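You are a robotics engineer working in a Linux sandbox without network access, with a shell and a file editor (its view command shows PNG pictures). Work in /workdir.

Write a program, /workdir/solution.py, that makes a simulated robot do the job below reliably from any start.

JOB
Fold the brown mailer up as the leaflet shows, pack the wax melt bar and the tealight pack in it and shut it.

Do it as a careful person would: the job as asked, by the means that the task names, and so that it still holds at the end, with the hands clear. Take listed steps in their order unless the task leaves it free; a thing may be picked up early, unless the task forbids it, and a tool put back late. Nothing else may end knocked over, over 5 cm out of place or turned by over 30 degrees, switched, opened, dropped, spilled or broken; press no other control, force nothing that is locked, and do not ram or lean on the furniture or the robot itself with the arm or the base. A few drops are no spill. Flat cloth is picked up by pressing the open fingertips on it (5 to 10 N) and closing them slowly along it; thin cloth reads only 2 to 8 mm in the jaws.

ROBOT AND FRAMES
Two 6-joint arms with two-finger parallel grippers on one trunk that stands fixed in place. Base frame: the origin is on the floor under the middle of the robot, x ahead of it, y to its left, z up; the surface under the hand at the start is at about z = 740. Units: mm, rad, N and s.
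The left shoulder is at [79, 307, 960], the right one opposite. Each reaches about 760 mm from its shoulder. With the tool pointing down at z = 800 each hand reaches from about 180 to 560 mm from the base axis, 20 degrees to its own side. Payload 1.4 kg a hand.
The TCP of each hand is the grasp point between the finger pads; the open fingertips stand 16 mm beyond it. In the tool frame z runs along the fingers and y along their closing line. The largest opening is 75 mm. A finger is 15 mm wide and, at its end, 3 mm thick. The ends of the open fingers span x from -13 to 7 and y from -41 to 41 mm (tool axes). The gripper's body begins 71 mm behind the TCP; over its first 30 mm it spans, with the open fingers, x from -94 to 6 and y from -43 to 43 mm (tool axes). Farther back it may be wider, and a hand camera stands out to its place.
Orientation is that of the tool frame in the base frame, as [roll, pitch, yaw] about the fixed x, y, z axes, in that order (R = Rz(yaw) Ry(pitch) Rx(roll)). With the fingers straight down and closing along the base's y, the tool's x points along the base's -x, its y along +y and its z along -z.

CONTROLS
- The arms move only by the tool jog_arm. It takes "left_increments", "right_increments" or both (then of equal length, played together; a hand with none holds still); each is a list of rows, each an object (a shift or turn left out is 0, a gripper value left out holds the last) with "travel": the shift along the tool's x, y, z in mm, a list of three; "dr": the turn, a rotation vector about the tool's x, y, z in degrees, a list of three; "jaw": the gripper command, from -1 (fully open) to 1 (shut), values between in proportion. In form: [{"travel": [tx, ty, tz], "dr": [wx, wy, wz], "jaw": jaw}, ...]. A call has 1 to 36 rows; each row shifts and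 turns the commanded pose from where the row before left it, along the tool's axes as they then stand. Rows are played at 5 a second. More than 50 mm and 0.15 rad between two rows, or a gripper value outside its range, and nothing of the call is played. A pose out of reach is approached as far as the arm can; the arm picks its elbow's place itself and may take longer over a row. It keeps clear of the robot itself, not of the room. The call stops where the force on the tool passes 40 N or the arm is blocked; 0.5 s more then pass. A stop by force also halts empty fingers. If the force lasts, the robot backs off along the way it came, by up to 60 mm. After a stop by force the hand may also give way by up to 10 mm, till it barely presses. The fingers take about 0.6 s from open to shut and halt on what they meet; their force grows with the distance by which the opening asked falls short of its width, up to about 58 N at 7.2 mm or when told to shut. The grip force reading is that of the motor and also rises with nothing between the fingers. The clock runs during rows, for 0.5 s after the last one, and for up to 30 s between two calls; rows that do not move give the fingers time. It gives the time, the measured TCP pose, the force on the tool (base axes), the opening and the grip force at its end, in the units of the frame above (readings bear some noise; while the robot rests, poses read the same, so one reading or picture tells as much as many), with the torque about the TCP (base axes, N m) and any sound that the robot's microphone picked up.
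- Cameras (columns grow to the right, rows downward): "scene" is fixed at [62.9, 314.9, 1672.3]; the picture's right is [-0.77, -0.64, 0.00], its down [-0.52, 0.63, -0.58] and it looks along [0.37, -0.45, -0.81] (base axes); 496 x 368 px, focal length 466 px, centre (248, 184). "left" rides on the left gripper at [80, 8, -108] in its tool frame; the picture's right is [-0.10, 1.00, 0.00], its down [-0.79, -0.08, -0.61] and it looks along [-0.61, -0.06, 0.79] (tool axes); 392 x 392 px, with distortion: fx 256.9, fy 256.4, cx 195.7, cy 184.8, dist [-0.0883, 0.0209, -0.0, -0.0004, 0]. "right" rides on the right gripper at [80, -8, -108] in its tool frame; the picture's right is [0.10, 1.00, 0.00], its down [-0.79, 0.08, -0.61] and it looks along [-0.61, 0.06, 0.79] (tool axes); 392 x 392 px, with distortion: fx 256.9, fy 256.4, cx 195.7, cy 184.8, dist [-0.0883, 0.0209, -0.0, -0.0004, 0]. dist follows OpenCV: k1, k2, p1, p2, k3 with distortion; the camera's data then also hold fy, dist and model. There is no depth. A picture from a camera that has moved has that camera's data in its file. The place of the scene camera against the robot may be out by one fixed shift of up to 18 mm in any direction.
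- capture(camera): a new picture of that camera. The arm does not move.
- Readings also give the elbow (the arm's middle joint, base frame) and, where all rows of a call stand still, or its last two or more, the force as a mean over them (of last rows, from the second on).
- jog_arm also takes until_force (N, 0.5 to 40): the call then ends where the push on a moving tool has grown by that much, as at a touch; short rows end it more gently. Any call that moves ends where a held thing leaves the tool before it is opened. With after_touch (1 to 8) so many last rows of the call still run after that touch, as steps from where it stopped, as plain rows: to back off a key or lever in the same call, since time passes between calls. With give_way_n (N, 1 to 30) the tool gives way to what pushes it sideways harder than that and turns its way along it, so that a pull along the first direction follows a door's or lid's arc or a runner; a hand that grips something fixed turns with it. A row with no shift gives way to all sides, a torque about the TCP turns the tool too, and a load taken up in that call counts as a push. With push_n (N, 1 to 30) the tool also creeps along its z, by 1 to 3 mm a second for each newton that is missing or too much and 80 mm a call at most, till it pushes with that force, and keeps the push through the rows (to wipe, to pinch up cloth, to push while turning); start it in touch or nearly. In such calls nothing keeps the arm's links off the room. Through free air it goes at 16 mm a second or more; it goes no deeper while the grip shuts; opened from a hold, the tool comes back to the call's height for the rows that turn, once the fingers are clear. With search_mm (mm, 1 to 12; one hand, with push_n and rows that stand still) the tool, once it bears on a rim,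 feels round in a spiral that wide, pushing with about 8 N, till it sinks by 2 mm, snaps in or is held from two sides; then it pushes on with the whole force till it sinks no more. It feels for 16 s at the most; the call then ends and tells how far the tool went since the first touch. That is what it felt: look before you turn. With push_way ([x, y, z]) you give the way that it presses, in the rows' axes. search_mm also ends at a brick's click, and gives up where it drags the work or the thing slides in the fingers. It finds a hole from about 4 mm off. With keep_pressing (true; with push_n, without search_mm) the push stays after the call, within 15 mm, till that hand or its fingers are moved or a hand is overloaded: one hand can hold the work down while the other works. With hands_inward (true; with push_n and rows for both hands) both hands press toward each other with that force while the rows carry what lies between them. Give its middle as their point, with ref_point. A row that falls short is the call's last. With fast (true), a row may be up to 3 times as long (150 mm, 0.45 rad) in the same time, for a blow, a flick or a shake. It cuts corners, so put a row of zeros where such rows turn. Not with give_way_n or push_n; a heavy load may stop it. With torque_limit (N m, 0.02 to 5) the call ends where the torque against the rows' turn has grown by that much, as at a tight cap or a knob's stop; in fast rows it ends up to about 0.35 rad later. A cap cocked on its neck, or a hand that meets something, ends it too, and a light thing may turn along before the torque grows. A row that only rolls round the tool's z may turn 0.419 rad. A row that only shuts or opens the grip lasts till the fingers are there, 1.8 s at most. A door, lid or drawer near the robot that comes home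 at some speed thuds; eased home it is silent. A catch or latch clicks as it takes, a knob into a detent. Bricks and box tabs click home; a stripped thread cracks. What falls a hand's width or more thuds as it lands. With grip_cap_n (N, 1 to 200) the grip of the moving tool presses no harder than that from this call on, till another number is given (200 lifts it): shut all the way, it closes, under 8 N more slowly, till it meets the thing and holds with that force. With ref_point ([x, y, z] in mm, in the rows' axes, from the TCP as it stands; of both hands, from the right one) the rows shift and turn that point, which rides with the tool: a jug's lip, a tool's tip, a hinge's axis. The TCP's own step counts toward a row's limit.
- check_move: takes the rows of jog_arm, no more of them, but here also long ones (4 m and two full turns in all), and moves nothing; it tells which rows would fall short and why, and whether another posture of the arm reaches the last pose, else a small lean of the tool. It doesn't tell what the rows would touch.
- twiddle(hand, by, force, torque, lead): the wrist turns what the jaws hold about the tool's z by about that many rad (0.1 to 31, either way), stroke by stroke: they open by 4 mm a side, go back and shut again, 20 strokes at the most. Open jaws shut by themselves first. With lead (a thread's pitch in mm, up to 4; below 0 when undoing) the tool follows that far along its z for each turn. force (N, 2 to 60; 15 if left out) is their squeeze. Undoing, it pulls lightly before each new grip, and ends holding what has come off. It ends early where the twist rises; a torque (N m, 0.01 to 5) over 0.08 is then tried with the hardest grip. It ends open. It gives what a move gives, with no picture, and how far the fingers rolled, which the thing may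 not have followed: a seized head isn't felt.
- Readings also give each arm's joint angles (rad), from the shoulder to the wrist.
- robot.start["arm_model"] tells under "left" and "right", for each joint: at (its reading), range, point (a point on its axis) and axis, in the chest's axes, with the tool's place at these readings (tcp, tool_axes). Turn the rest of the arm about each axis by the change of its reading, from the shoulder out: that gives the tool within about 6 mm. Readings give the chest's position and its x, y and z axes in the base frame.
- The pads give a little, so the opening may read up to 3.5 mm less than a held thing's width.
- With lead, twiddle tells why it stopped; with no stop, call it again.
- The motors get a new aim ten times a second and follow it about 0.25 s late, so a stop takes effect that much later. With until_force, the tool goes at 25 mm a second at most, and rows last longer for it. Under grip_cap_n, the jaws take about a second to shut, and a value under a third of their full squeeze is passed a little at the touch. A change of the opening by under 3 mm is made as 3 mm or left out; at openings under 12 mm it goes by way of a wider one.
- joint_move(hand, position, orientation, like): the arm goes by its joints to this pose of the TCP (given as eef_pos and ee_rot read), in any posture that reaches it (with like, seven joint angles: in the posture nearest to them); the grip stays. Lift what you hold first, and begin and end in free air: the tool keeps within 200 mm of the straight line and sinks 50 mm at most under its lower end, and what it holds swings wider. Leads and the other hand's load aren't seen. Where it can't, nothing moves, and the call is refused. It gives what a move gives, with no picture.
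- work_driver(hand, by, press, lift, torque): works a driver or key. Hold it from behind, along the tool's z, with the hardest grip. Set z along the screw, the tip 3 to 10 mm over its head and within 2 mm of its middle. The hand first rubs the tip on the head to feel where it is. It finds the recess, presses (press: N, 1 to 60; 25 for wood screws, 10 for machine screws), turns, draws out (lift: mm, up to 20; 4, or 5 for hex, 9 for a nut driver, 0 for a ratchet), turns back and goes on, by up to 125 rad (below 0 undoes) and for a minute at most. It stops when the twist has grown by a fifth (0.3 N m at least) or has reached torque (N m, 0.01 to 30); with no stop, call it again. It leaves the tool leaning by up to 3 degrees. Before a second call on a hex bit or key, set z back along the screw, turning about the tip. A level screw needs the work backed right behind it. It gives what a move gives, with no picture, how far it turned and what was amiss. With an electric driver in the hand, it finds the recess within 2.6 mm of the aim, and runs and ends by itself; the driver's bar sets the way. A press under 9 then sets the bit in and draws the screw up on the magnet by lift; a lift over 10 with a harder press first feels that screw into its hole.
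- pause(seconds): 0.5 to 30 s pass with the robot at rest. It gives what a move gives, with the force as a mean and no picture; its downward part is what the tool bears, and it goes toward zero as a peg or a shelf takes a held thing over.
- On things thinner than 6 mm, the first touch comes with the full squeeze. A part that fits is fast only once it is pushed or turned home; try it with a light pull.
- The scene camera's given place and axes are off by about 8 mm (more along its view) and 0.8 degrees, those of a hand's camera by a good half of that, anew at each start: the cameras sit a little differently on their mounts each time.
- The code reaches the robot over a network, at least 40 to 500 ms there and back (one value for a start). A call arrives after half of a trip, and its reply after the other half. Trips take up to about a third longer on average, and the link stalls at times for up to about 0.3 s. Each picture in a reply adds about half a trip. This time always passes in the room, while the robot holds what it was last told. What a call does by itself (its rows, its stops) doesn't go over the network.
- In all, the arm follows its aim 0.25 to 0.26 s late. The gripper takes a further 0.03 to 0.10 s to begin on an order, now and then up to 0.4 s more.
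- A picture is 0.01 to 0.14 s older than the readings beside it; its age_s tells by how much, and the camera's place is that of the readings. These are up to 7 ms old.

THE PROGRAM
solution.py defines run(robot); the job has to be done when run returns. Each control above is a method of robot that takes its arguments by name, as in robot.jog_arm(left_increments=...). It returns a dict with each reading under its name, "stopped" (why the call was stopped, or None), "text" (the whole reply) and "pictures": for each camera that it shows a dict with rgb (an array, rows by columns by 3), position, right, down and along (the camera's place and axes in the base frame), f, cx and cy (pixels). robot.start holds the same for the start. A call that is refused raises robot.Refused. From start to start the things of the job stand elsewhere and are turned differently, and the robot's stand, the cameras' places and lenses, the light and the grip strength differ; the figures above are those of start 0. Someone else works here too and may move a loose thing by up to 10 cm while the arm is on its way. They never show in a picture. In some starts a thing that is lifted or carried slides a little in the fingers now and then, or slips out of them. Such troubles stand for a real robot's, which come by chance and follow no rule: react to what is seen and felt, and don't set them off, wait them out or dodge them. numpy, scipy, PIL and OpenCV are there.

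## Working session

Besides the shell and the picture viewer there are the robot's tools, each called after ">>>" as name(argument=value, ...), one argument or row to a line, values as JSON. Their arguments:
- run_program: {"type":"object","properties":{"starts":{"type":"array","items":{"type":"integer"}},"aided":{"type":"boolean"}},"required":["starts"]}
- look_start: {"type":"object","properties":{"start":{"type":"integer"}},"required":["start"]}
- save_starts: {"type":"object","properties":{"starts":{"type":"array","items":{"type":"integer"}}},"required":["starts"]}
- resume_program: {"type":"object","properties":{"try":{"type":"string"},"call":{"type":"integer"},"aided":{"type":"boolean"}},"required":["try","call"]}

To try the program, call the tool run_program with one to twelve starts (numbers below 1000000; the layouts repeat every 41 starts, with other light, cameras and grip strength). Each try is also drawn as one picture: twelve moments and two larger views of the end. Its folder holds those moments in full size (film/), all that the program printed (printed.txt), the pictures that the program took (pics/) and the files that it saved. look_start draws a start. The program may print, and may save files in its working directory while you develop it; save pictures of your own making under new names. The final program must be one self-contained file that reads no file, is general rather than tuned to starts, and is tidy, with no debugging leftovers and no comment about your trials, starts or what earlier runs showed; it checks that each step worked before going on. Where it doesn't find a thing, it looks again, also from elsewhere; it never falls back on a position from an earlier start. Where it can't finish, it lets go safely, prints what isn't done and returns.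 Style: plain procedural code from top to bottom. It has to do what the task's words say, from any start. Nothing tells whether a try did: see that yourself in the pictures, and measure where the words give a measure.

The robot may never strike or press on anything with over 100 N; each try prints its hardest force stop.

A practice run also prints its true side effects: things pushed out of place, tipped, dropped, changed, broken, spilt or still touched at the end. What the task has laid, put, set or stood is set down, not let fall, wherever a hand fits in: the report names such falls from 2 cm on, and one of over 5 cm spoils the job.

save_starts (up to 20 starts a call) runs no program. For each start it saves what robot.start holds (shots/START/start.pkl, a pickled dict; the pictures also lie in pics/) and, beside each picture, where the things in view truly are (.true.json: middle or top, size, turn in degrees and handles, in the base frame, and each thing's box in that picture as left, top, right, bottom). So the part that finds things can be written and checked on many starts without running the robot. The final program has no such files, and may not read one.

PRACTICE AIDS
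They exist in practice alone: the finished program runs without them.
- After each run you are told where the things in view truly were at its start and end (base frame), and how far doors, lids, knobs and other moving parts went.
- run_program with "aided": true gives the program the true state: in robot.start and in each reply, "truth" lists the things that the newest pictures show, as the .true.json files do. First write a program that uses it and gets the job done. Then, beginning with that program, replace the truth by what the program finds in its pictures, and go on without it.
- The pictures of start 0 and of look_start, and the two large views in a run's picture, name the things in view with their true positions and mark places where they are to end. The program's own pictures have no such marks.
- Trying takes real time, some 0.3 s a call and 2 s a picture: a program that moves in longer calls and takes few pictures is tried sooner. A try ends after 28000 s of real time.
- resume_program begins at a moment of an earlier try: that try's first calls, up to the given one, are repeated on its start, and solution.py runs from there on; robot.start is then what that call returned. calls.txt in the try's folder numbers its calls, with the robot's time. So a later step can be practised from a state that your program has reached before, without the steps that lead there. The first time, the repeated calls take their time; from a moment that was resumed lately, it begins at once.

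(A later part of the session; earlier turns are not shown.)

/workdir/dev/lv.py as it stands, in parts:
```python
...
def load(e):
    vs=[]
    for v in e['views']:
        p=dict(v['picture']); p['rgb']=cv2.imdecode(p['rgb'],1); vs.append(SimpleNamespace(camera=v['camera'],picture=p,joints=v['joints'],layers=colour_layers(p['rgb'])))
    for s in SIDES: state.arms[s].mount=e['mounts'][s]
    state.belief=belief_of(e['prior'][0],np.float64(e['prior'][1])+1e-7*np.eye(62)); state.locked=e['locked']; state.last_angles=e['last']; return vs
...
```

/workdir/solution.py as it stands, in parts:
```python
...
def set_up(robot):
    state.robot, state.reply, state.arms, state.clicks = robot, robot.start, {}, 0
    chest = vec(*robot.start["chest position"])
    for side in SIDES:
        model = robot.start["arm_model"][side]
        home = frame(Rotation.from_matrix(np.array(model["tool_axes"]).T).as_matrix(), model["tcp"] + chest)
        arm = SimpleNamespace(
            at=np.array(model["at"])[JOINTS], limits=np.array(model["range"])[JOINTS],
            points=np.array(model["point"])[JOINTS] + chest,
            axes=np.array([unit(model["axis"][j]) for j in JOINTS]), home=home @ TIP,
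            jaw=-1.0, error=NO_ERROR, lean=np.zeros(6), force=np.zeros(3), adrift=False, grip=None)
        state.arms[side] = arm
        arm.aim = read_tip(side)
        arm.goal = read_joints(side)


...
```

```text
truly, at the end (base frame, mm): brown mailer right wall top middle [403.0, -98.0, 804.0], turned to 93.6 degrees (shut 90.0, open 0.0); brown mailer left wall top middle [401.0, 72.0, 804.0], turned to 92.3 degrees (shut 90.0, open 0.0); brown mailer right outer wall middle [403.0, -102.0, 773.0], turned to 89.6 degrees (shut 90.0, open 0.0); brown mailer right lid wing middle [405.0, -87.0, 779.0], turned to 98.3 degrees (shut 90.0, open 0.0); brown mailer right inner wall middle [403.0, -94.0, 773.0], turned to 85.8 degrees (shut 90.0, open 0.0); brown mailer left outer wall middle [401.0, 75.0, 773.0], turned to 89.6 degrees (shut 90.0, open 0.0); brown mailer left inner wall middle [401.0, 68.0, 774.0], turned to 87.0 degrees (shut 90.0, open 0.0); brown mailer left lid wing middle [402.0, 59.0, 780.0], turned to 103.2 degrees (shut 90.0, open 0.0); brown mailer lid middle [402.0, -13.0, 802.0], turned to 91.5 degrees (shut 90.0, open 0.0); brown mailer front wall middle [350.0, -14.0, 773.0], turned to 89.2 degrees (shut 90.0, open 0.0); brown mailer tuck flap middle [353.0, -14.0, 772.0], turned to 88.1 degrees (shut 90.0, open 0.0); brown mailer back wall middle [453.0, -12.0, 773.0], turned to 91.2 degrees (shut 90.0, open 0.0); lavender pane middle [603.0, 470.0, 807.0], turned -90.0 degrees
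truly, parts that move: brown mailer right inner wall turns from 90 (shut) to 0 (open) degrees: -0 at the start, -0 to 110.7 on the way, 85.8 at the end; brown mailer right wall top turns from 90 (shut) to 0 (open) degrees: -0 at the start, -0.1 to 99.3 on the way, 93.6 at the end; brown mailer right outer wall turns from 90 (shut) to 0 (open) degrees: -0 at the start, -0 to 90.4 on the way, 89.6 at the end; brown mailer right front ear turns from 90 (shut) to 0 (open) degrees: -0 at the start, -23.2 to 149.8 on the way, 89.4 at the end; brown mailer right back ear turns from 90 (shut) to 0 (open) degrees: 0 at the start, -3.8 to 136.2 on the way, 89.4 at the end; brown mailer front wall turns from 90 (shut) to 0 (open) degrees: 0 at the start, 0 to 144.9 on the way, 89.2 at the end; brown mailer right lid wing turns from 90 (shut) to 0 (open) degrees: 0 at the start, 0 to 164.8 on the way, 98.3 at the end; brown mailer back wall turns from 90 (shut) to 0 (open) degrees: -0 at the start, -0 to 104.6 on the way, 91.2 at the end
pack_tealights: the tealight pack is not between the fingers
The mailer is folded, packed and shut.

start 2239: the program ran to its end; ended at 849 s after 399 calls; force stops 0; side effects: none; picture: runs/125_start2239/film.png
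truly, at the start (base frame, mm): brown mailer middle [309.0, -109.0, 741.0], turned -101.0 degrees; wax melt bar middle [330.0, 231.0, 749.0], turned -105.0 degrees; brown mailer inside top [313.0, -110.0, 743.0], turned -101.0 degrees; tealight pack middle [375.0, -389.0, 749.0], turned -112.0 degrees; brown mailer left front ear middle [248.0, 11.0, 741.0], turned to -0.0 degrees (shut 90.0, open 0.0); brown mailer left outer wall middle [331.0, 9.0, 741.0], turned to -0.0 degrees (shut 90.0, open 0.0); brown mailer left wall top middle [337.0, 43.0, 741.0], turned to -0.0 degrees (shut 90.0, open 0.0); brown mailer left inner wall middle [344.0, 76.0, 741.0], turned to -0.0 degrees (shut 90.0, open 0.0); brown mailer right inner wall middle [274.0, -295.0, 741.0], turned to -0.0 degrees (shut 90.0, open 0.0); brown mailer right wall top middle [281.0, -261.0, 741.0], turned to -0.0 degrees (shut 90.0, open 0.0); brown mailer right outer wall middle [287.0, -227.0, 741.0], turned to -0.0 degrees (shut 90.0, open 0.0); brown mailer right back ear middle [369.0, -230.0, 741.0], turned to 0.0 degrees (shut 90.0, open 0.0); brown mailer front wall middle [228.0, -94.0, 741.0], turned to 0.0 degrees (shut 90.0, open 0.0); brown mailer left back ear middle [409.0, -18.0, 741.0], turned to 0.0 degrees (shut 90.0, open 0.0); brown mailer right front ear middle [209.0, -200.0, 741.0], turned to -0.0 degrees (shut 90.0, open 0.0); brown mailer right lid wing middle [452.0, -238.0, 741.0], turned to 0.0 degrees (shut 90.0, open 0.0)
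truly, at the end (base frame, mm): brown mailer right wall top middle [398.0, -100.0, 804.0], turned to 94.2 degrees (shut 90.0, open 0.0); brown mailer left wall top middle [403.0, 70.0, 804.0], turned to 92.7 degrees (shut 90.0, open 0.0); brown mailer right outer wall middle [398.0, -104.0, 773.0], turned to 89.6 degrees (shut 90.0, open 0.0); brown mailer right lid wing middle [400.0, -89.0, 779.0], turned to 98.7 degrees (shut 90.0, open 0.0); brown mailer right inner wall middle [398.0, -97.0, 773.0], turned to 85.1 degrees (shut 90.0, open 0.0); brown mailer left outer wall middle [403.0, 73.0, 773.0], turned to 89.6 degrees (shut 90.0, open 0.0); brown mailer left inner wall middle [403.0, 66.0, 774.0], turned to 86.7 degrees (shut 90.0, open 0.0); brown mailer left lid wing middle [404.0, 56.0, 780.0], turned to 103.2 degrees (shut 90.0, open 0.0); brown mailer lid middle [401.0, -15.0, 802.0], turned to 91.5 degrees (shut 90.0, open 0.0); brown mailer front wall middle [349.0, -14.0, 773.0], turned to 89.2 degrees (shut 90.0, open 0.0); brown mailer tuck flap middle [352.0, -14.0, 772.0], turned to 88.1 degrees (shut 90.0, open 0.0); brown mailer back wall middle [451.0, -17.0, 773.0], turned to 91.2 degrees (shut 90.0, open 0.0); heather pane middle [623.0, 420.0, 807.0], turned -90.0 degrees
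truly, parts that move: brown mailer left front ear turns from 90 (shut) to 0 (open) degrees: -0 at the start, -17.3 to 140.4 on the way, 89.4 at the end; brown mailer left outer wall turns from 90 (shut) to 0 (open) degrees: -0 at the start, -0 to 90.9 on the way, 89.6 at the end; brown mailer left wall top turns from 90 (shut) to 0 (open) degrees: -0 at the start, -0 to 94.1 on the way, 92.7 at the end; brown mailer left inner wall turns from 90 (shut) to 0 (open) degrees: -0 at the start, -0 to 111.6 on the way, 86.7 at the end; brown mailer right inner wall turns from 90 (shut) to 0 (open) degrees: -0 at the start, -0.2 to 111.4 on the way, 85.1 at the end; brown mailer right wall top turns from 90 (shut) to 0 (open) degrees: -0 at the start, -0.1 to 99.3 on the way, 94.2 at the end; brown mailer right outer wall turns from 90 (shut) to 0 (open) degrees: -0 at the start, -0 to 90.4 on the way, 89.6 at the end; brown mailer right back ear turns from 90 (shut) to 0 (open) degrees: 0 at the start, -1.8 to 142.8 on the way, 89.5 at the end
The mailer is folded, packed and shut.

start 2241: the program ran to its end; ended at 835 s after 412 calls; force stops 0; side effects: none; picture: runs/125_start2241/film.png
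truly, at the start (base frame, mm): brown mailer middle [507.0, 88.0, 741.0], turned 149.0 degrees; wax melt bar middle [525.0, 331.0, 749.0], turned -79.0 degrees; brown mailer inside top [505.0, 85.0, 743.0], turned 149.0 degrees; tealight pack middle [480.0, -256.0, 749.0], turned -101.0 degrees; brown mailer tuck flap middle [381.0, -119.0, 741.0], turned to -0.0 degrees (shut 90.0, open 0.0); brown mailer right lid wing middle [336.0, 0.0, 741.0], turned to 0.0 degrees (shut 90.0, open 0.0); brown mailer lid middle [421.0, -52.0, 741.0], turned to -0.0 degrees (shut 90.0, open 0.0); brown mailer right back ear middle [373.0, 75.0, 741.0], turned to 0.0 degrees (shut 90.0, open 0.0); brown mailer back wall middle [464.0, 17.0, 741.0], turned to -0.0 degrees (shut 90.0, open 0.0); brown mailer left lid wing middle [507.0, -104.0, 741.0], turned to 0.0 degrees (shut 90.0, open 0.0); brown mailer left back ear middle [556.0, -38.0, 741.0], turned to 0.0 degrees (shut 90.0, open 0.0); brown mailer right outer wall middle [405.0, 151.0, 741.0], turned to -0.0 degrees (shut 90.0, open 0.0); brown mailer right wall top middle [375.0, 169.0, 741.0], turned to -0.0 degrees (shut 90.0, open 0.0); brown mailer right inner wall middle [346.0, 187.0, 741.0], turned to -0.0 degrees (shut 90.0, open 0.0); brown mailer left outer wall middle [609.0, 26.0, 741.0], turned to -0.0 degrees (shut 90.0, open 0.0); brown mailer right front ear middle [458.0, 214.0, 741.0], turned to -0.0 degrees (shut 90.0, open 0.0)
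truly, at the end (base frame, mm): brown mailer right wall top middle [396.0, -100.0, 805.0], turned to 86.4 degrees (shut 90.0, open 0.0); brown mailer left wall top middle [392.0, 70.0, 804.0], turned to 92.6 degrees (shut 90.0, open 0.0); brown mailer right outer wall middle [396.0, -104.0, 773.0], turned to 89.6 degrees (shut 90.0, open 0.0); brown mailer right lid wing middle [398.0, -89.0, 779.0], turned to 97.6 degrees (shut 90.0, open 0.0); brown mailer right inner wall middle [396.0, -96.0, 774.0], turned to 92.9 degrees (shut 90.0, open 0.0); brown mailer left outer wall middle [392.0, 73.0, 773.0], turned to 89.6 degrees (shut 90.0, open 0.0); brown mailer left inner wall middle [392.0, 66.0, 774.0], turned to 86.8 degrees (shut 90.0, open 0.0); brown mailer left lid wing middle [394.0, 57.0, 780.0], turned to 103.2 degrees (shut 90.0, open 0.0); brown mailer lid middle [394.0, -15.0, 802.0], turned to 91.5 degrees (shut 90.0, open 0.0); brown mailer front wall middle [342.0, -16.0, 773.0], turned to 89.2 degrees (shut 90.0, open 0.0); brown mailer tuck flap middle [345.0, -16.0, 772.0], turned to 88.1 degrees (shut 90.0, open 0.0); brown mailer back wall middle [445.0, -14.0, 773.0], turned to 91.2 degrees (shut 90.0, open 0.0)
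truly, parts that move: brown mailer tuck flap turns from 90 (shut) to 0 (open) degrees: -0 at the start, -0 to 115.2 on the way, 88.1 at the end; brown mailer right lid wing turns from 90 (shut) to 0 (open) degrees: 0 at the start, 0 to 163.8 on the way, 97.6 at the end; brown mailer lid turns from 90 (shut) to 0 (open) degrees: -0 at the start, -66.3 to 91.5 on the way, 91.5 at the end; brown mailer right back ear turns from 90 (shut) to 0 (open) degrees: 0 at the start, -5.2 to 141.1 on the way, 89.5 at the end; brown mailer back wall turns from 90 (shut) to 0 (open) degrees: -0 at the start, -0 to 103.8 on the way, 91.2 at the end; brown mailer left lid wing turns from 90 (shut) to 0 (open) degrees: 0 at the start, 0 to 172 on the way, 103.2 at the end; brown mailer left back ear turns from 90 (shut) to 0 (open) degrees: 0 at the start, -3.2 to 136.5 on the way, 89.5 at the end; brown mailer right outer wall turns from 90 (shut) to 0 (open) degrees: -0 at the start, -0 to 90.4 on the way, 89.6 at the end
The mailer is folded, packed and shut.

start 2242: the program ran to its end; ended at 1013 s after 422 calls; force stops 0; side effects: none; picture: runs/125_start2242/film.png
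truly, at the start (base frame, mm): brown mailer middle [516.0, -117.0, 741.0], turned 34.0 degrees; wax melt bar middle [498.0, 240.0, 749.0], turned -90.0 degrees; brown mailer inside top [514.0, -114.0, 743.0], turned 34.0 degrees; tealight pack middle [498.0, -380.0, 749.0], turned -90.0 degrees; brown mailer left inner wall middle [360.0, -223.0, 741.0], turned to -0.0 degrees (shut 90.0, open 0.0); brown mailer left wall top middle [388.0, -204.0, 741.0], turned to -0.0 degrees (shut 90.0, open 0.0); brown mailer left outer wall middle [417.0, -184.0, 741.0], turned to -0.0 degrees (shut 90.0, open 0.0); brown mailer left front ear middle [473.0, -245.0, 741.0], turned to -0.0 degrees (shut 90.0, open 0.0); brown mailer left back ear middle [381.0, -110.0, 741.0], turned to 0.0 degrees (shut 90.0, open 0.0); brown mailer front wall middle [562.0, -185.0, 741.0], turned to 0.0 degrees (shut 90.0, open 0.0); brown mailer left lid wing middle [341.0, -37.0, 741.0], turned to 0.0 degrees (shut 90.0, open 0.0); brown mailer back wall middle [469.0, -48.0, 741.0], turned to -0.0 degrees (shut 90.0, open 0.0); brown mailer lid middle [424.0, 19.0, 741.0], turned to -0.0 degrees (shut 90.0, open 0.0); brown mailer right front ear middle [651.0, -124.0, 741.0], turned to -0.0 degrees (shut 90.0, open 0.0); brown mailer right outer wall middle [615.0, -50.0, 741.0], turned to -0.0 degrees (shut 90.0, open 0.0); brown mailer right back ear middle [559.0, 11.0, 741.0], turned to 0.0 degrees (shut 90.0, open 0.0)
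truly, at the end (base frame, mm): brown mailer right wall top middle [392.0, -113.0, 804.0], turned to 93.7 degrees (shut 90.0, open 0.0); brown mailer right outer wall middle [392.0, -116.0, 773.0], turned to 89.6 degrees (shut 90.0, open 0.0); brown mailer left wall top middle [394.0, 58.0, 804.0], turned to 92.2 degrees (shut 90.0, open 0.0); brown mailer right lid wing middle [394.0, -101.0, 779.0], turned to 98.4 degrees (shut 90.0, open 0.0); brown mailer right inner wall middle [392.0, -109.0, 773.0], turned to 85.6 degrees (shut 90.0, open 0.0); brown mailer left outer wall middle [394.0, 61.0, 773.0], turned to 89.6 degrees (shut 90.0, open 0.0); brown mailer left inner wall middle [394.0, 54.0, 774.0], turned to 87.1 degrees (shut 90.0, open 0.0); brown mailer left lid wing middle [395.0, 44.0, 780.0], turned to 103.2 degrees (shut 90.0, open 0.0); brown mailer lid middle [394.0, -28.0, 802.0], turned to 91.5 degrees (shut 90.0, open 0.0); brown mailer front wall middle [341.0, -27.0, 773.0], turned to 89.2 degrees (shut 90.0, open 0.0); brown mailer tuck flap middle [344.0, -27.0, 772.0], turned to 88.1 degrees (shut 90.0, open 0.0); brown mailer back wall middle [444.0, -28.0, 773.0], turned to 91.2 degrees (shut 90.0, open 0.0); lavender pane middle [653.0, 420.0, 807.0], turned -90.0 degrees
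truly, parts that move: brown mailer left inner wall turns from 90 (shut) to 0 (open) degrees: -0 at the start, -0 to 111 on the way, 87.1 at the end; brown mailer left wall top turns from 90 (shut) to 0 (open) degrees: -0 at the start, -0 to 94.3 on the way, 92.2 at the end; brown mailer left outer wall turns from 90 (shut) to 0 (open) degrees: -0 at the start, -0 to 90.4 on the way, 89.6 at the end; brown mailer left front ear turns from 90 (shut) to 0 (open) degrees: -0 at the start, -24 to 141.2 on the way, 89.4 at the end; brown mailer left back ear turns from 90 (shut) to 0 (open) degrees: 0 at the start, -5.8 to 143.4 on the way, 89.5 at the end; brown mailer front wall turns from 90 (shut) to 0 (open) degrees: 0 at the start, 0 to 145.2 on the way, 89.2 at the end; brown mailer left lid wing turns from 90 (shut) to 0 (open) degrees: 0 at the start, 0 to 172 on the way, 103.2 at the end; brown mailer back wall turns from 90 (shut) to 0 (open) degrees: -0 at the start, -0 to 106.3 on the way, 91.2 at the end
start_front_crease: the front panel does not stay folded
pack_tealights: the tealight pack is not between the fingers
The mailer is folded, packed and shut.

start 2244: the program ran to its end; ended at 851 s after 394 calls; force stops 0; side effects: none; picture: runs/125_start2244/film.png
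truly, at the start (base frame, mm): brown mailer middle [433.0, 34.0, 741.0], turned -96.0 degrees; wax melt bar middle [464.0, 330.0, 749.0], turned -69.0 degrees; brown mailer inside top [437.0, 33.0, 743.0], turned -96.0 degrees; tealight pack middle [476.0, -328.0, 749.0], turned -64.0 degrees; brown mailer left front ear middle [363.0, 149.0, 741.0], turned to -0.0 degrees (shut 90.0, open 0.0); brown mailer left wall top middle [449.0, 188.0, 741.0], turned to -0.0 degrees (shut 90.0, open 0.0); brown mailer left outer wall middle [446.0, 153.0, 741.0], turned to -0.0 degrees (shut 90.0, open 0.0); brown mailer left inner wall middle [453.0, 222.0, 741.0], turned to -0.0 degrees (shut 90.0, open 0.0); brown mailer front wall middle [351.0, 42.0, 741.0], turned to 0.0 degrees (shut 90.0, open 0.0); brown mailer left back ear middle [525.0, 132.0, 741.0], turned to 0.0 degrees (shut 90.0, open 0.0); brown mailer back wall middle [516.0, 25.0, 741.0], turned to -0.0 degrees (shut 90.0, open 0.0); brown mailer right front ear middle [341.0, -65.0, 741.0], turned to -0.0 degrees (shut 90.0, open 0.0); brown mailer left lid wing middle [607.0, 117.0, 741.0], turned to 0.0 degrees (shut 90.0, open 0.0); brown mailer right outer wall middle [421.0, -86.0, 741.0], turned to -0.0 degrees (shut 90.0, open 0.0); brown mailer lid middle [597.0, 17.0, 741.0], turned to -0.0 degrees (shut 90.0, open 0.0); brown mailer right back ear middle [504.0, -82.0, 741.0], turned to 0.0 degrees (shut 90.0, open 0.0)
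truly, at the end (base frame, mm): brown mailer right wall top middle [395.0, -105.0, 804.0], turned to 93.6 degrees (shut 90.0, open 0.0); brown mailer left wall top middle [395.0, 65.0, 804.0], turned to 92.6 degrees (shut 90.0, open 0.0); brown mailer right outer wall middle [395.0, -108.0, 773.0], turned to 89.6 degrees (shut 90.0, open 0.0); brown mailer right lid wing middle [397.0, -95.0, 779.0], turned to 94.7 degrees (shut 90.0, open 0.0); brown mailer right inner wall middle [395.0, -101.0, 773.0], turned to 85.7 degrees (shut 90.0, open 0.0); brown mailer left outer wall middle [395.0, 69.0, 773.0], turned to 89.6 degrees (shut 90.0, open 0.0); brown mailer left inner wall middle [395.0, 62.0, 774.0], turned to 86.8 degrees (shut 90.0, open 0.0); brown mailer left lid wing middle [396.0, 52.0, 780.0], turned to 103.2 degrees (shut 90.0, open 0.0); brown mailer lid middle [395.0, -20.0, 802.0], turned to 91.5 degrees (shut 90.0, open 0.0); brown mailer front wall middle [343.0, -20.0, 773.0], turned to 89.2 degrees (shut 90.0, open 0.0); brown mailer tuck flap middle [346.0, -20.0, 772.0], turned to 88.1 degrees (shut 90.0, open 0.0); brown mailer back wall middle [446.0, -20.0, 773.0], turned to 91.2 degrees (shut 90.0, open 0.0); lavender pane middle [603.0, 470.0, 807.0], turned -90.0 degrees
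truly, parts that move: brown mailer left front ear turns from 90 (shut) to 0 (open) degrees: -0 at the start, -27.8 to 142.4 on the way, 89.4 at the end; brown mailer left wall top turns from 90 (shut) to 0 (open) degrees: -0 at the start, -0.1 to 94.2 on the way, 92.6 at the end; brown mailer left outer wall turns from 90 (shut) to 0 (open) degrees: -0 at the start, -0 to 91.1 on the way, 89.6 at the end; brown mailer left inner wall turns from 90 (shut) to 0 (open) degrees: -0 at the start, -0 to 110.7 on the way, 86.8 at the end; brown mailer front wall turns from 90 (shut) to 0 (open) degrees: 0 at the start, 0 to 146.5 on the way, 89.2 at the end; brown mailer left back ear turns from 90 (shut) to 0 (open) degrees: 0 at the start, -1.6 to 141.6 on the way, 89.5 at the end; brown mailer back wall turns from 90 (shut) to 0 (open) degrees: -0 at the start, -0 to 100.2 on the way, 91.2 at the end; brown mailer right front ear turns from 90 (shut) to 0 (open) degrees: -0 at the start, -27.8 to 147.8 on the way, 89.4 at the end
The mailer is folded, packed and shut.

start 2245: the program ran to its end; ended at 879 s after 394 calls; force stops 0; side effects: none; picture: runs/125_start2245/film.png
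truly, at the start (base frame, mm): brown mailer middle [368.0, -88.0, 741.0], turned -89.0 degrees; wax melt bar middle [387.0, 236.0, 749.0], turned -100.0 degrees; brown mailer inside top [372.0, -87.0, 743.0], turned -89.0 degrees; tealight pack middle [407.0, -413.0, 749.0], turned -103.0 degrees; brown mailer left front ear middle [284.0, 18.0, 741.0], turned to -0.0 degrees (shut 90.0, open 0.0); brown mailer left outer wall middle [365.0, 32.0, 741.0], turned to -0.0 degrees (shut 90.0, open 0.0); brown mailer left wall top middle [364.0, 67.0, 741.0], turned to -0.0 degrees (shut 90.0, open 0.0); brown mailer left inner wall middle [363.0, 101.0, 741.0], turned to -0.0 degrees (shut 90.0, open 0.0); brown mailer front wall middle [285.0, -90.0, 741.0], turned to 0.0 degrees (shut 90.0, open 0.0); brown mailer left back ear middle [447.0, 22.0, 741.0], turned to 0.0 degrees (shut 90.0, open 0.0); brown mailer back wall middle [451.0, -85.0, 741.0], turned to -0.0 degrees (shut 90.0, open 0.0); brown mailer right front ear middle [289.0, -197.0, 741.0], turned to -0.0 degrees (shut 90.0, open 0.0); brown mailer left lid wing middle [530.0, 17.0, 741.0], turned to 0.0 degrees (shut 90.0, open 0.0); brown mailer right outer wall middle [371.0, -208.0, 741.0], turned to -0.0 degrees (shut 90.0, open 0.0); brown mailer lid middle [532.0, -83.0, 741.0], turned to -0.0 degrees (shut 90.0, open 0.0); brown mailer right back ear middle [452.0, -193.0, 741.0], turned to 0.0 degrees (shut 90.0, open 0.0)
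truly, at the end (base frame, mm): brown mailer right wall top middle [394.0, -103.0, 804.0], turned to 93.4 degrees (shut 90.0, open 0.0); brown mailer left wall top middle [389.0, 67.0, 804.0], turned to 92.5 degrees (shut 90.0, open 0.0); brown mailer right outer wall middle [394.0, -107.0, 773.0], turned to 89.6 degrees (shut 90.0, open 0.0); brown mailer right lid wing middle [395.0, -92.0, 779.0], turned to 97.1 degrees (shut 90.0, open 0.0); brown mailer right inner wall middle [394.0, -100.0, 773.0], turned to 85.9 degrees (shut 90.0, open 0.0); brown mailer left outer wall middle [389.0, 70.0, 773.0], turned to 89.6 degrees (shut 90.0, open 0.0); brown mailer left inner wall middle [389.0, 63.0, 774.0], turned to 86.9 degrees (shut 90.0, open 0.0); brown mailer left lid wing middle [391.0, 54.0, 780.0], turned to 103.2 degrees (shut 90.0, open 0.0); brown mailer lid middle [392.0, -18.0, 802.0], turned to 91.5 degrees (shut 90.0, open 0.0); brown mailer front wall middle [339.0, -20.0, 773.0], turned to 89.2 degrees (shut 90.0, open 0.0); brown mailer tuck flap middle [342.0, -19.0, 772.0], turned to 88.1 degrees (shut 90.0, open 0.0); brown mailer back wall middle [442.0, -17.0, 773.0], turned to 91.2 degrees (shut 90.0, open 0.0)
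truly, parts that move: brown mailer left front ear turns from 90 (shut) to 0 (open) degrees: -0 at the start, -22 to 139.4 on the way, 89.4 at the end; brown mailer left outer wall turns from 90 (shut) to 0 (open) degrees: -0 at the start, -0 to 90.4 on the way, 89.6 at the end; brown mailer left wall top turns from 90 (shut) to 0 (open) degrees: -0 at the start, -0 to 94.8 on the way, 92.5 at the end; brown mailer left inner wall turns from 90 (shut) to 0 (open) degrees: -0 at the start, -0 to 110.6 on the way, 86.9 at the end; brown mailer front wall turns from 90 (shut) to 0 (open) degrees: 0 at the start, 0 to 144.5 on the way, 89.2 at the end; brown mailer left back ear turns from 90 (shut) to 0 (open) degrees: 0 at the start, -0.8 to 136.7 on the way, 89.5 at the end; brown mailer back wall turns from 90 (shut) to 0 (open) degrees: -0 at the start, -0 to 103.7 on the way, 91.2 at the end; brown mailer right front ear turns from 90 (shut) to 0 (open) degrees: -0 at the start, -22 to 149.6 on the way, 89.4 at the end
The mailer is folded, packed and shut.

start 2247: the program ran to its end; ended at 806 s after 397 calls; force stops 0; side effects: none; picture: runs/125_start2247/film.png
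truly, at the start (base frame, mm): brown mailer middle [388.0, 111.0, 741.0], turned -120.0 degrees; wax melt bar middle [407.0, 372.0, 749.0], turned -93.0 degrees; brown mailer inside top [392.0, 109.0, 743.0], turned -120.0 degrees; tealight pack middle [391.0, -307.0, 749.0], turned -114.0 degrees; brown mailer front wall middle [317.0, 152.0, 741.0], turned to 0.0 degrees (shut 90.0, open 0.0); brown mailer left front ear middle [371.0, 244.0, 741.0], turned to -0.0 degrees (shut 90.0, open 0.0); brown mailer left outer wall middle [448.0, 214.0, 741.0], turned to -0.0 degrees (shut 90.0, open 0.0); brown mailer left wall top middle [466.0, 245.0, 741.0], turned to -0.0 degrees (shut 90.0, open 0.0); brown mailer left inner wall middle [483.0, 274.0, 741.0], turned to -0.0 degrees (shut 90.0, open 0.0); brown mailer right inner wall middle [293.0, -53.0, 741.0], turned to -0.0 degrees (shut 90.0, open 0.0); brown mailer right front ear middle [264.0, 58.0, 741.0], turned to -0.0 degrees (shut 90.0, open 0.0); brown mailer right wall top middle [310.0, -23.0, 741.0], turned to -0.0 degrees (shut 90.0, open 0.0); brown mailer left back ear middle [513.0, 163.0, 741.0], turned to 0.0 degrees (shut 90.0, open 0.0); brown mailer back wall middle [460.0, 69.0, 741.0], turned to -0.0 degrees (shut 90.0, open 0.0); brown mailer right outer wall middle [328.0, 7.0, 741.0], turned to -0.0 degrees (shut 90.0, open 0.0); brown mailer right back ear middle [405.0, -23.0, 741.0], turned to 0.0 degrees (shut 90.0, open 0.0)
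truly, at the end (base frame, mm): brown mailer right wall top middle [395.0, -104.0, 804.0], turned to 93.9 degrees (shut 90.0, open 0.0); brown mailer left wall top middle [393.0, 67.0, 804.0], turned to 92.5 degrees (shut 90.0, open 0.0); brown mailer right outer wall middle [395.0, -107.0, 773.0], turned to 89.6 degrees (shut 90.0, open 0.0); brown mailer right lid wing middle [396.0, -93.0, 779.0], turned to 97.0 degrees (shut 90.0, open 0.0); brown mailer right inner wall middle [395.0, -100.0, 773.0], turned to 85.5 degrees (shut 90.0, open 0.0); brown mailer left outer wall middle [393.0, 70.0, 773.0], turned to 89.6 degrees (shut 90.0, open 0.0); brown mailer left inner wall middle [393.0, 63.0, 774.0], turned to 86.8 degrees (shut 90.0, open 0.0); brown mailer left lid wing middle [394.0, 53.0, 780.0], turned to 103.2 degrees (shut 90.0, open 0.0); brown mailer lid middle [394.0, -19.0, 802.0], turned to 91.5 degrees (shut 90.0, open 0.0); brown mailer front wall middle [342.0, -19.0, 773.0], turned to 89.2 degrees (shut 90.0, open 0.0); brown mailer tuck flap middle [345.0, -19.0, 772.0], turned to 88.1 degrees (shut 90.0, open 0.0); brown mailer back wall middle [445.0, -18.0, 773.0], turned to 91.2 degrees (shut 90.0, open 0.0); lavender pane middle [553.0, 520.0, 807.0], turned -90.0 degrees
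truly, parts that move: brown mailer front wall turns from 90 (shut) to 0 (open) degrees: 0 at the start, 0 to 145.5 on the way, 89.2 at the end; brown mailer left front ear turns from 90 (shut) to 0 (open) degrees: -0 at the start, -24.7 to 141.1 on the way, 89.4 at the end; brown mailer left outer wall turns from 90 (shut) to 0 (open) degrees: -0 at the start, -0 to 90.4 on the way, 89.6 at the end; brown mailer left wall top turns from 90 (shut) to 0 (open) degrees: -0 at the start, -0 to 94.6 on the way, 92.5 at the end; brown mailer left inner wall turns from 90 (shut) to 0 (open) degrees: -0 at the start, -0 to 110.7 on the way, 86.8 at the end; brown mailer right inner wall turns from 90 (shut) to 0 (open) degrees: -0 at the start, -0.4 to 110.3 on the way, 85.5 at the end; brown mailer right front ear turns from 90 (shut) to 0 (open) degrees: -0 at the start, -24.7 to 148.2 on the way, 89.4 at the end; brown mailer right wall top turns from 90 (shut) to 0 (open) degrees: -0 at the start, -1.6 to 99.3 on the way, 93.9 at the end
The mailer is folded, packed and shut.
```

```bash
cd /workdir; cmp solution.py dev/sol_125.py && echo same; python3 - <<'P'
import glob,cv2,numpy as np,os,re
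ims=[]
for d in sorted(glob.glob('runs/125_start*')):
    fs=sorted(glob.glob(d+'/pics/*_right.png'),key=lambda f:int(os.path.basename(f).split('_')[0]))
    # the view straight down into the box after the second item: the last right picture with the tool pointing down over the box
    import json
    best=None
    for f in fs:
        j=json.load(open(f[:-4]+'.json'))
        a=j.get('along') or j.get('forward'); p=j.get('position')
        if a and a[2]<-0.72 and a[1]>0.45 and abs(p[0]-405)<45 and -230<p[1]<40 and 960<p[2]<1010: best=f
    end=cv2.imread(sorted(glob.glob(d+'/film/11_*'))[0])
    im=cv2.imread(best) if best else np.zeros((392,392,3),np.uint8)
    im=cv2.resize(im,(240,240),interpolation=cv2.INTER_AREA); end=cv2.resize(end,(int(end.shape[1]*240/end.shape[0]),240),interpolation=cv2.INTER_AREA)
    t=np.hstack([im,end]); cv2.putText(t,d[-4:],(3,16),0,0.55,(0,0,0),3); cv2.putText(t,d[-4:],(3,16),0,0.55,(255,255,255),1); ims.append(t)
cv2.imwrite('v/m.png',np.vstack([np.hstack(ims[k:k+3]) for k in range(0,12,3)]))
P
```

```text
same
```

View /workdir/v/m.png

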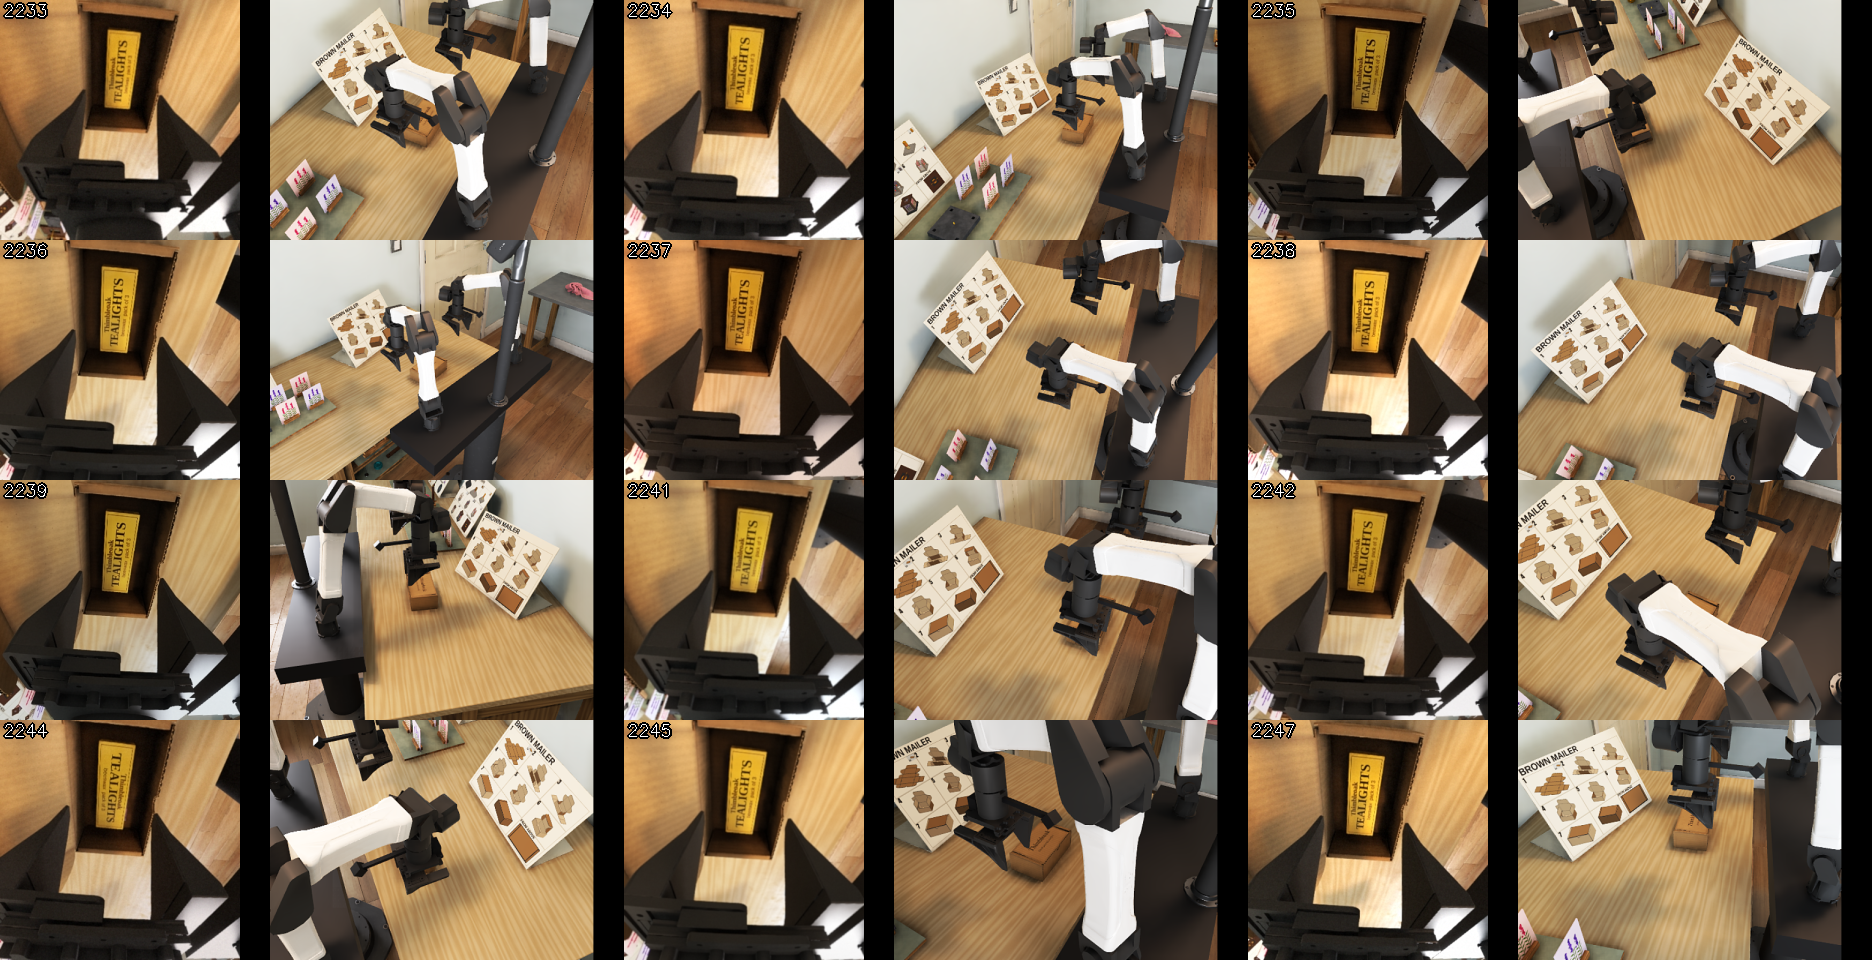

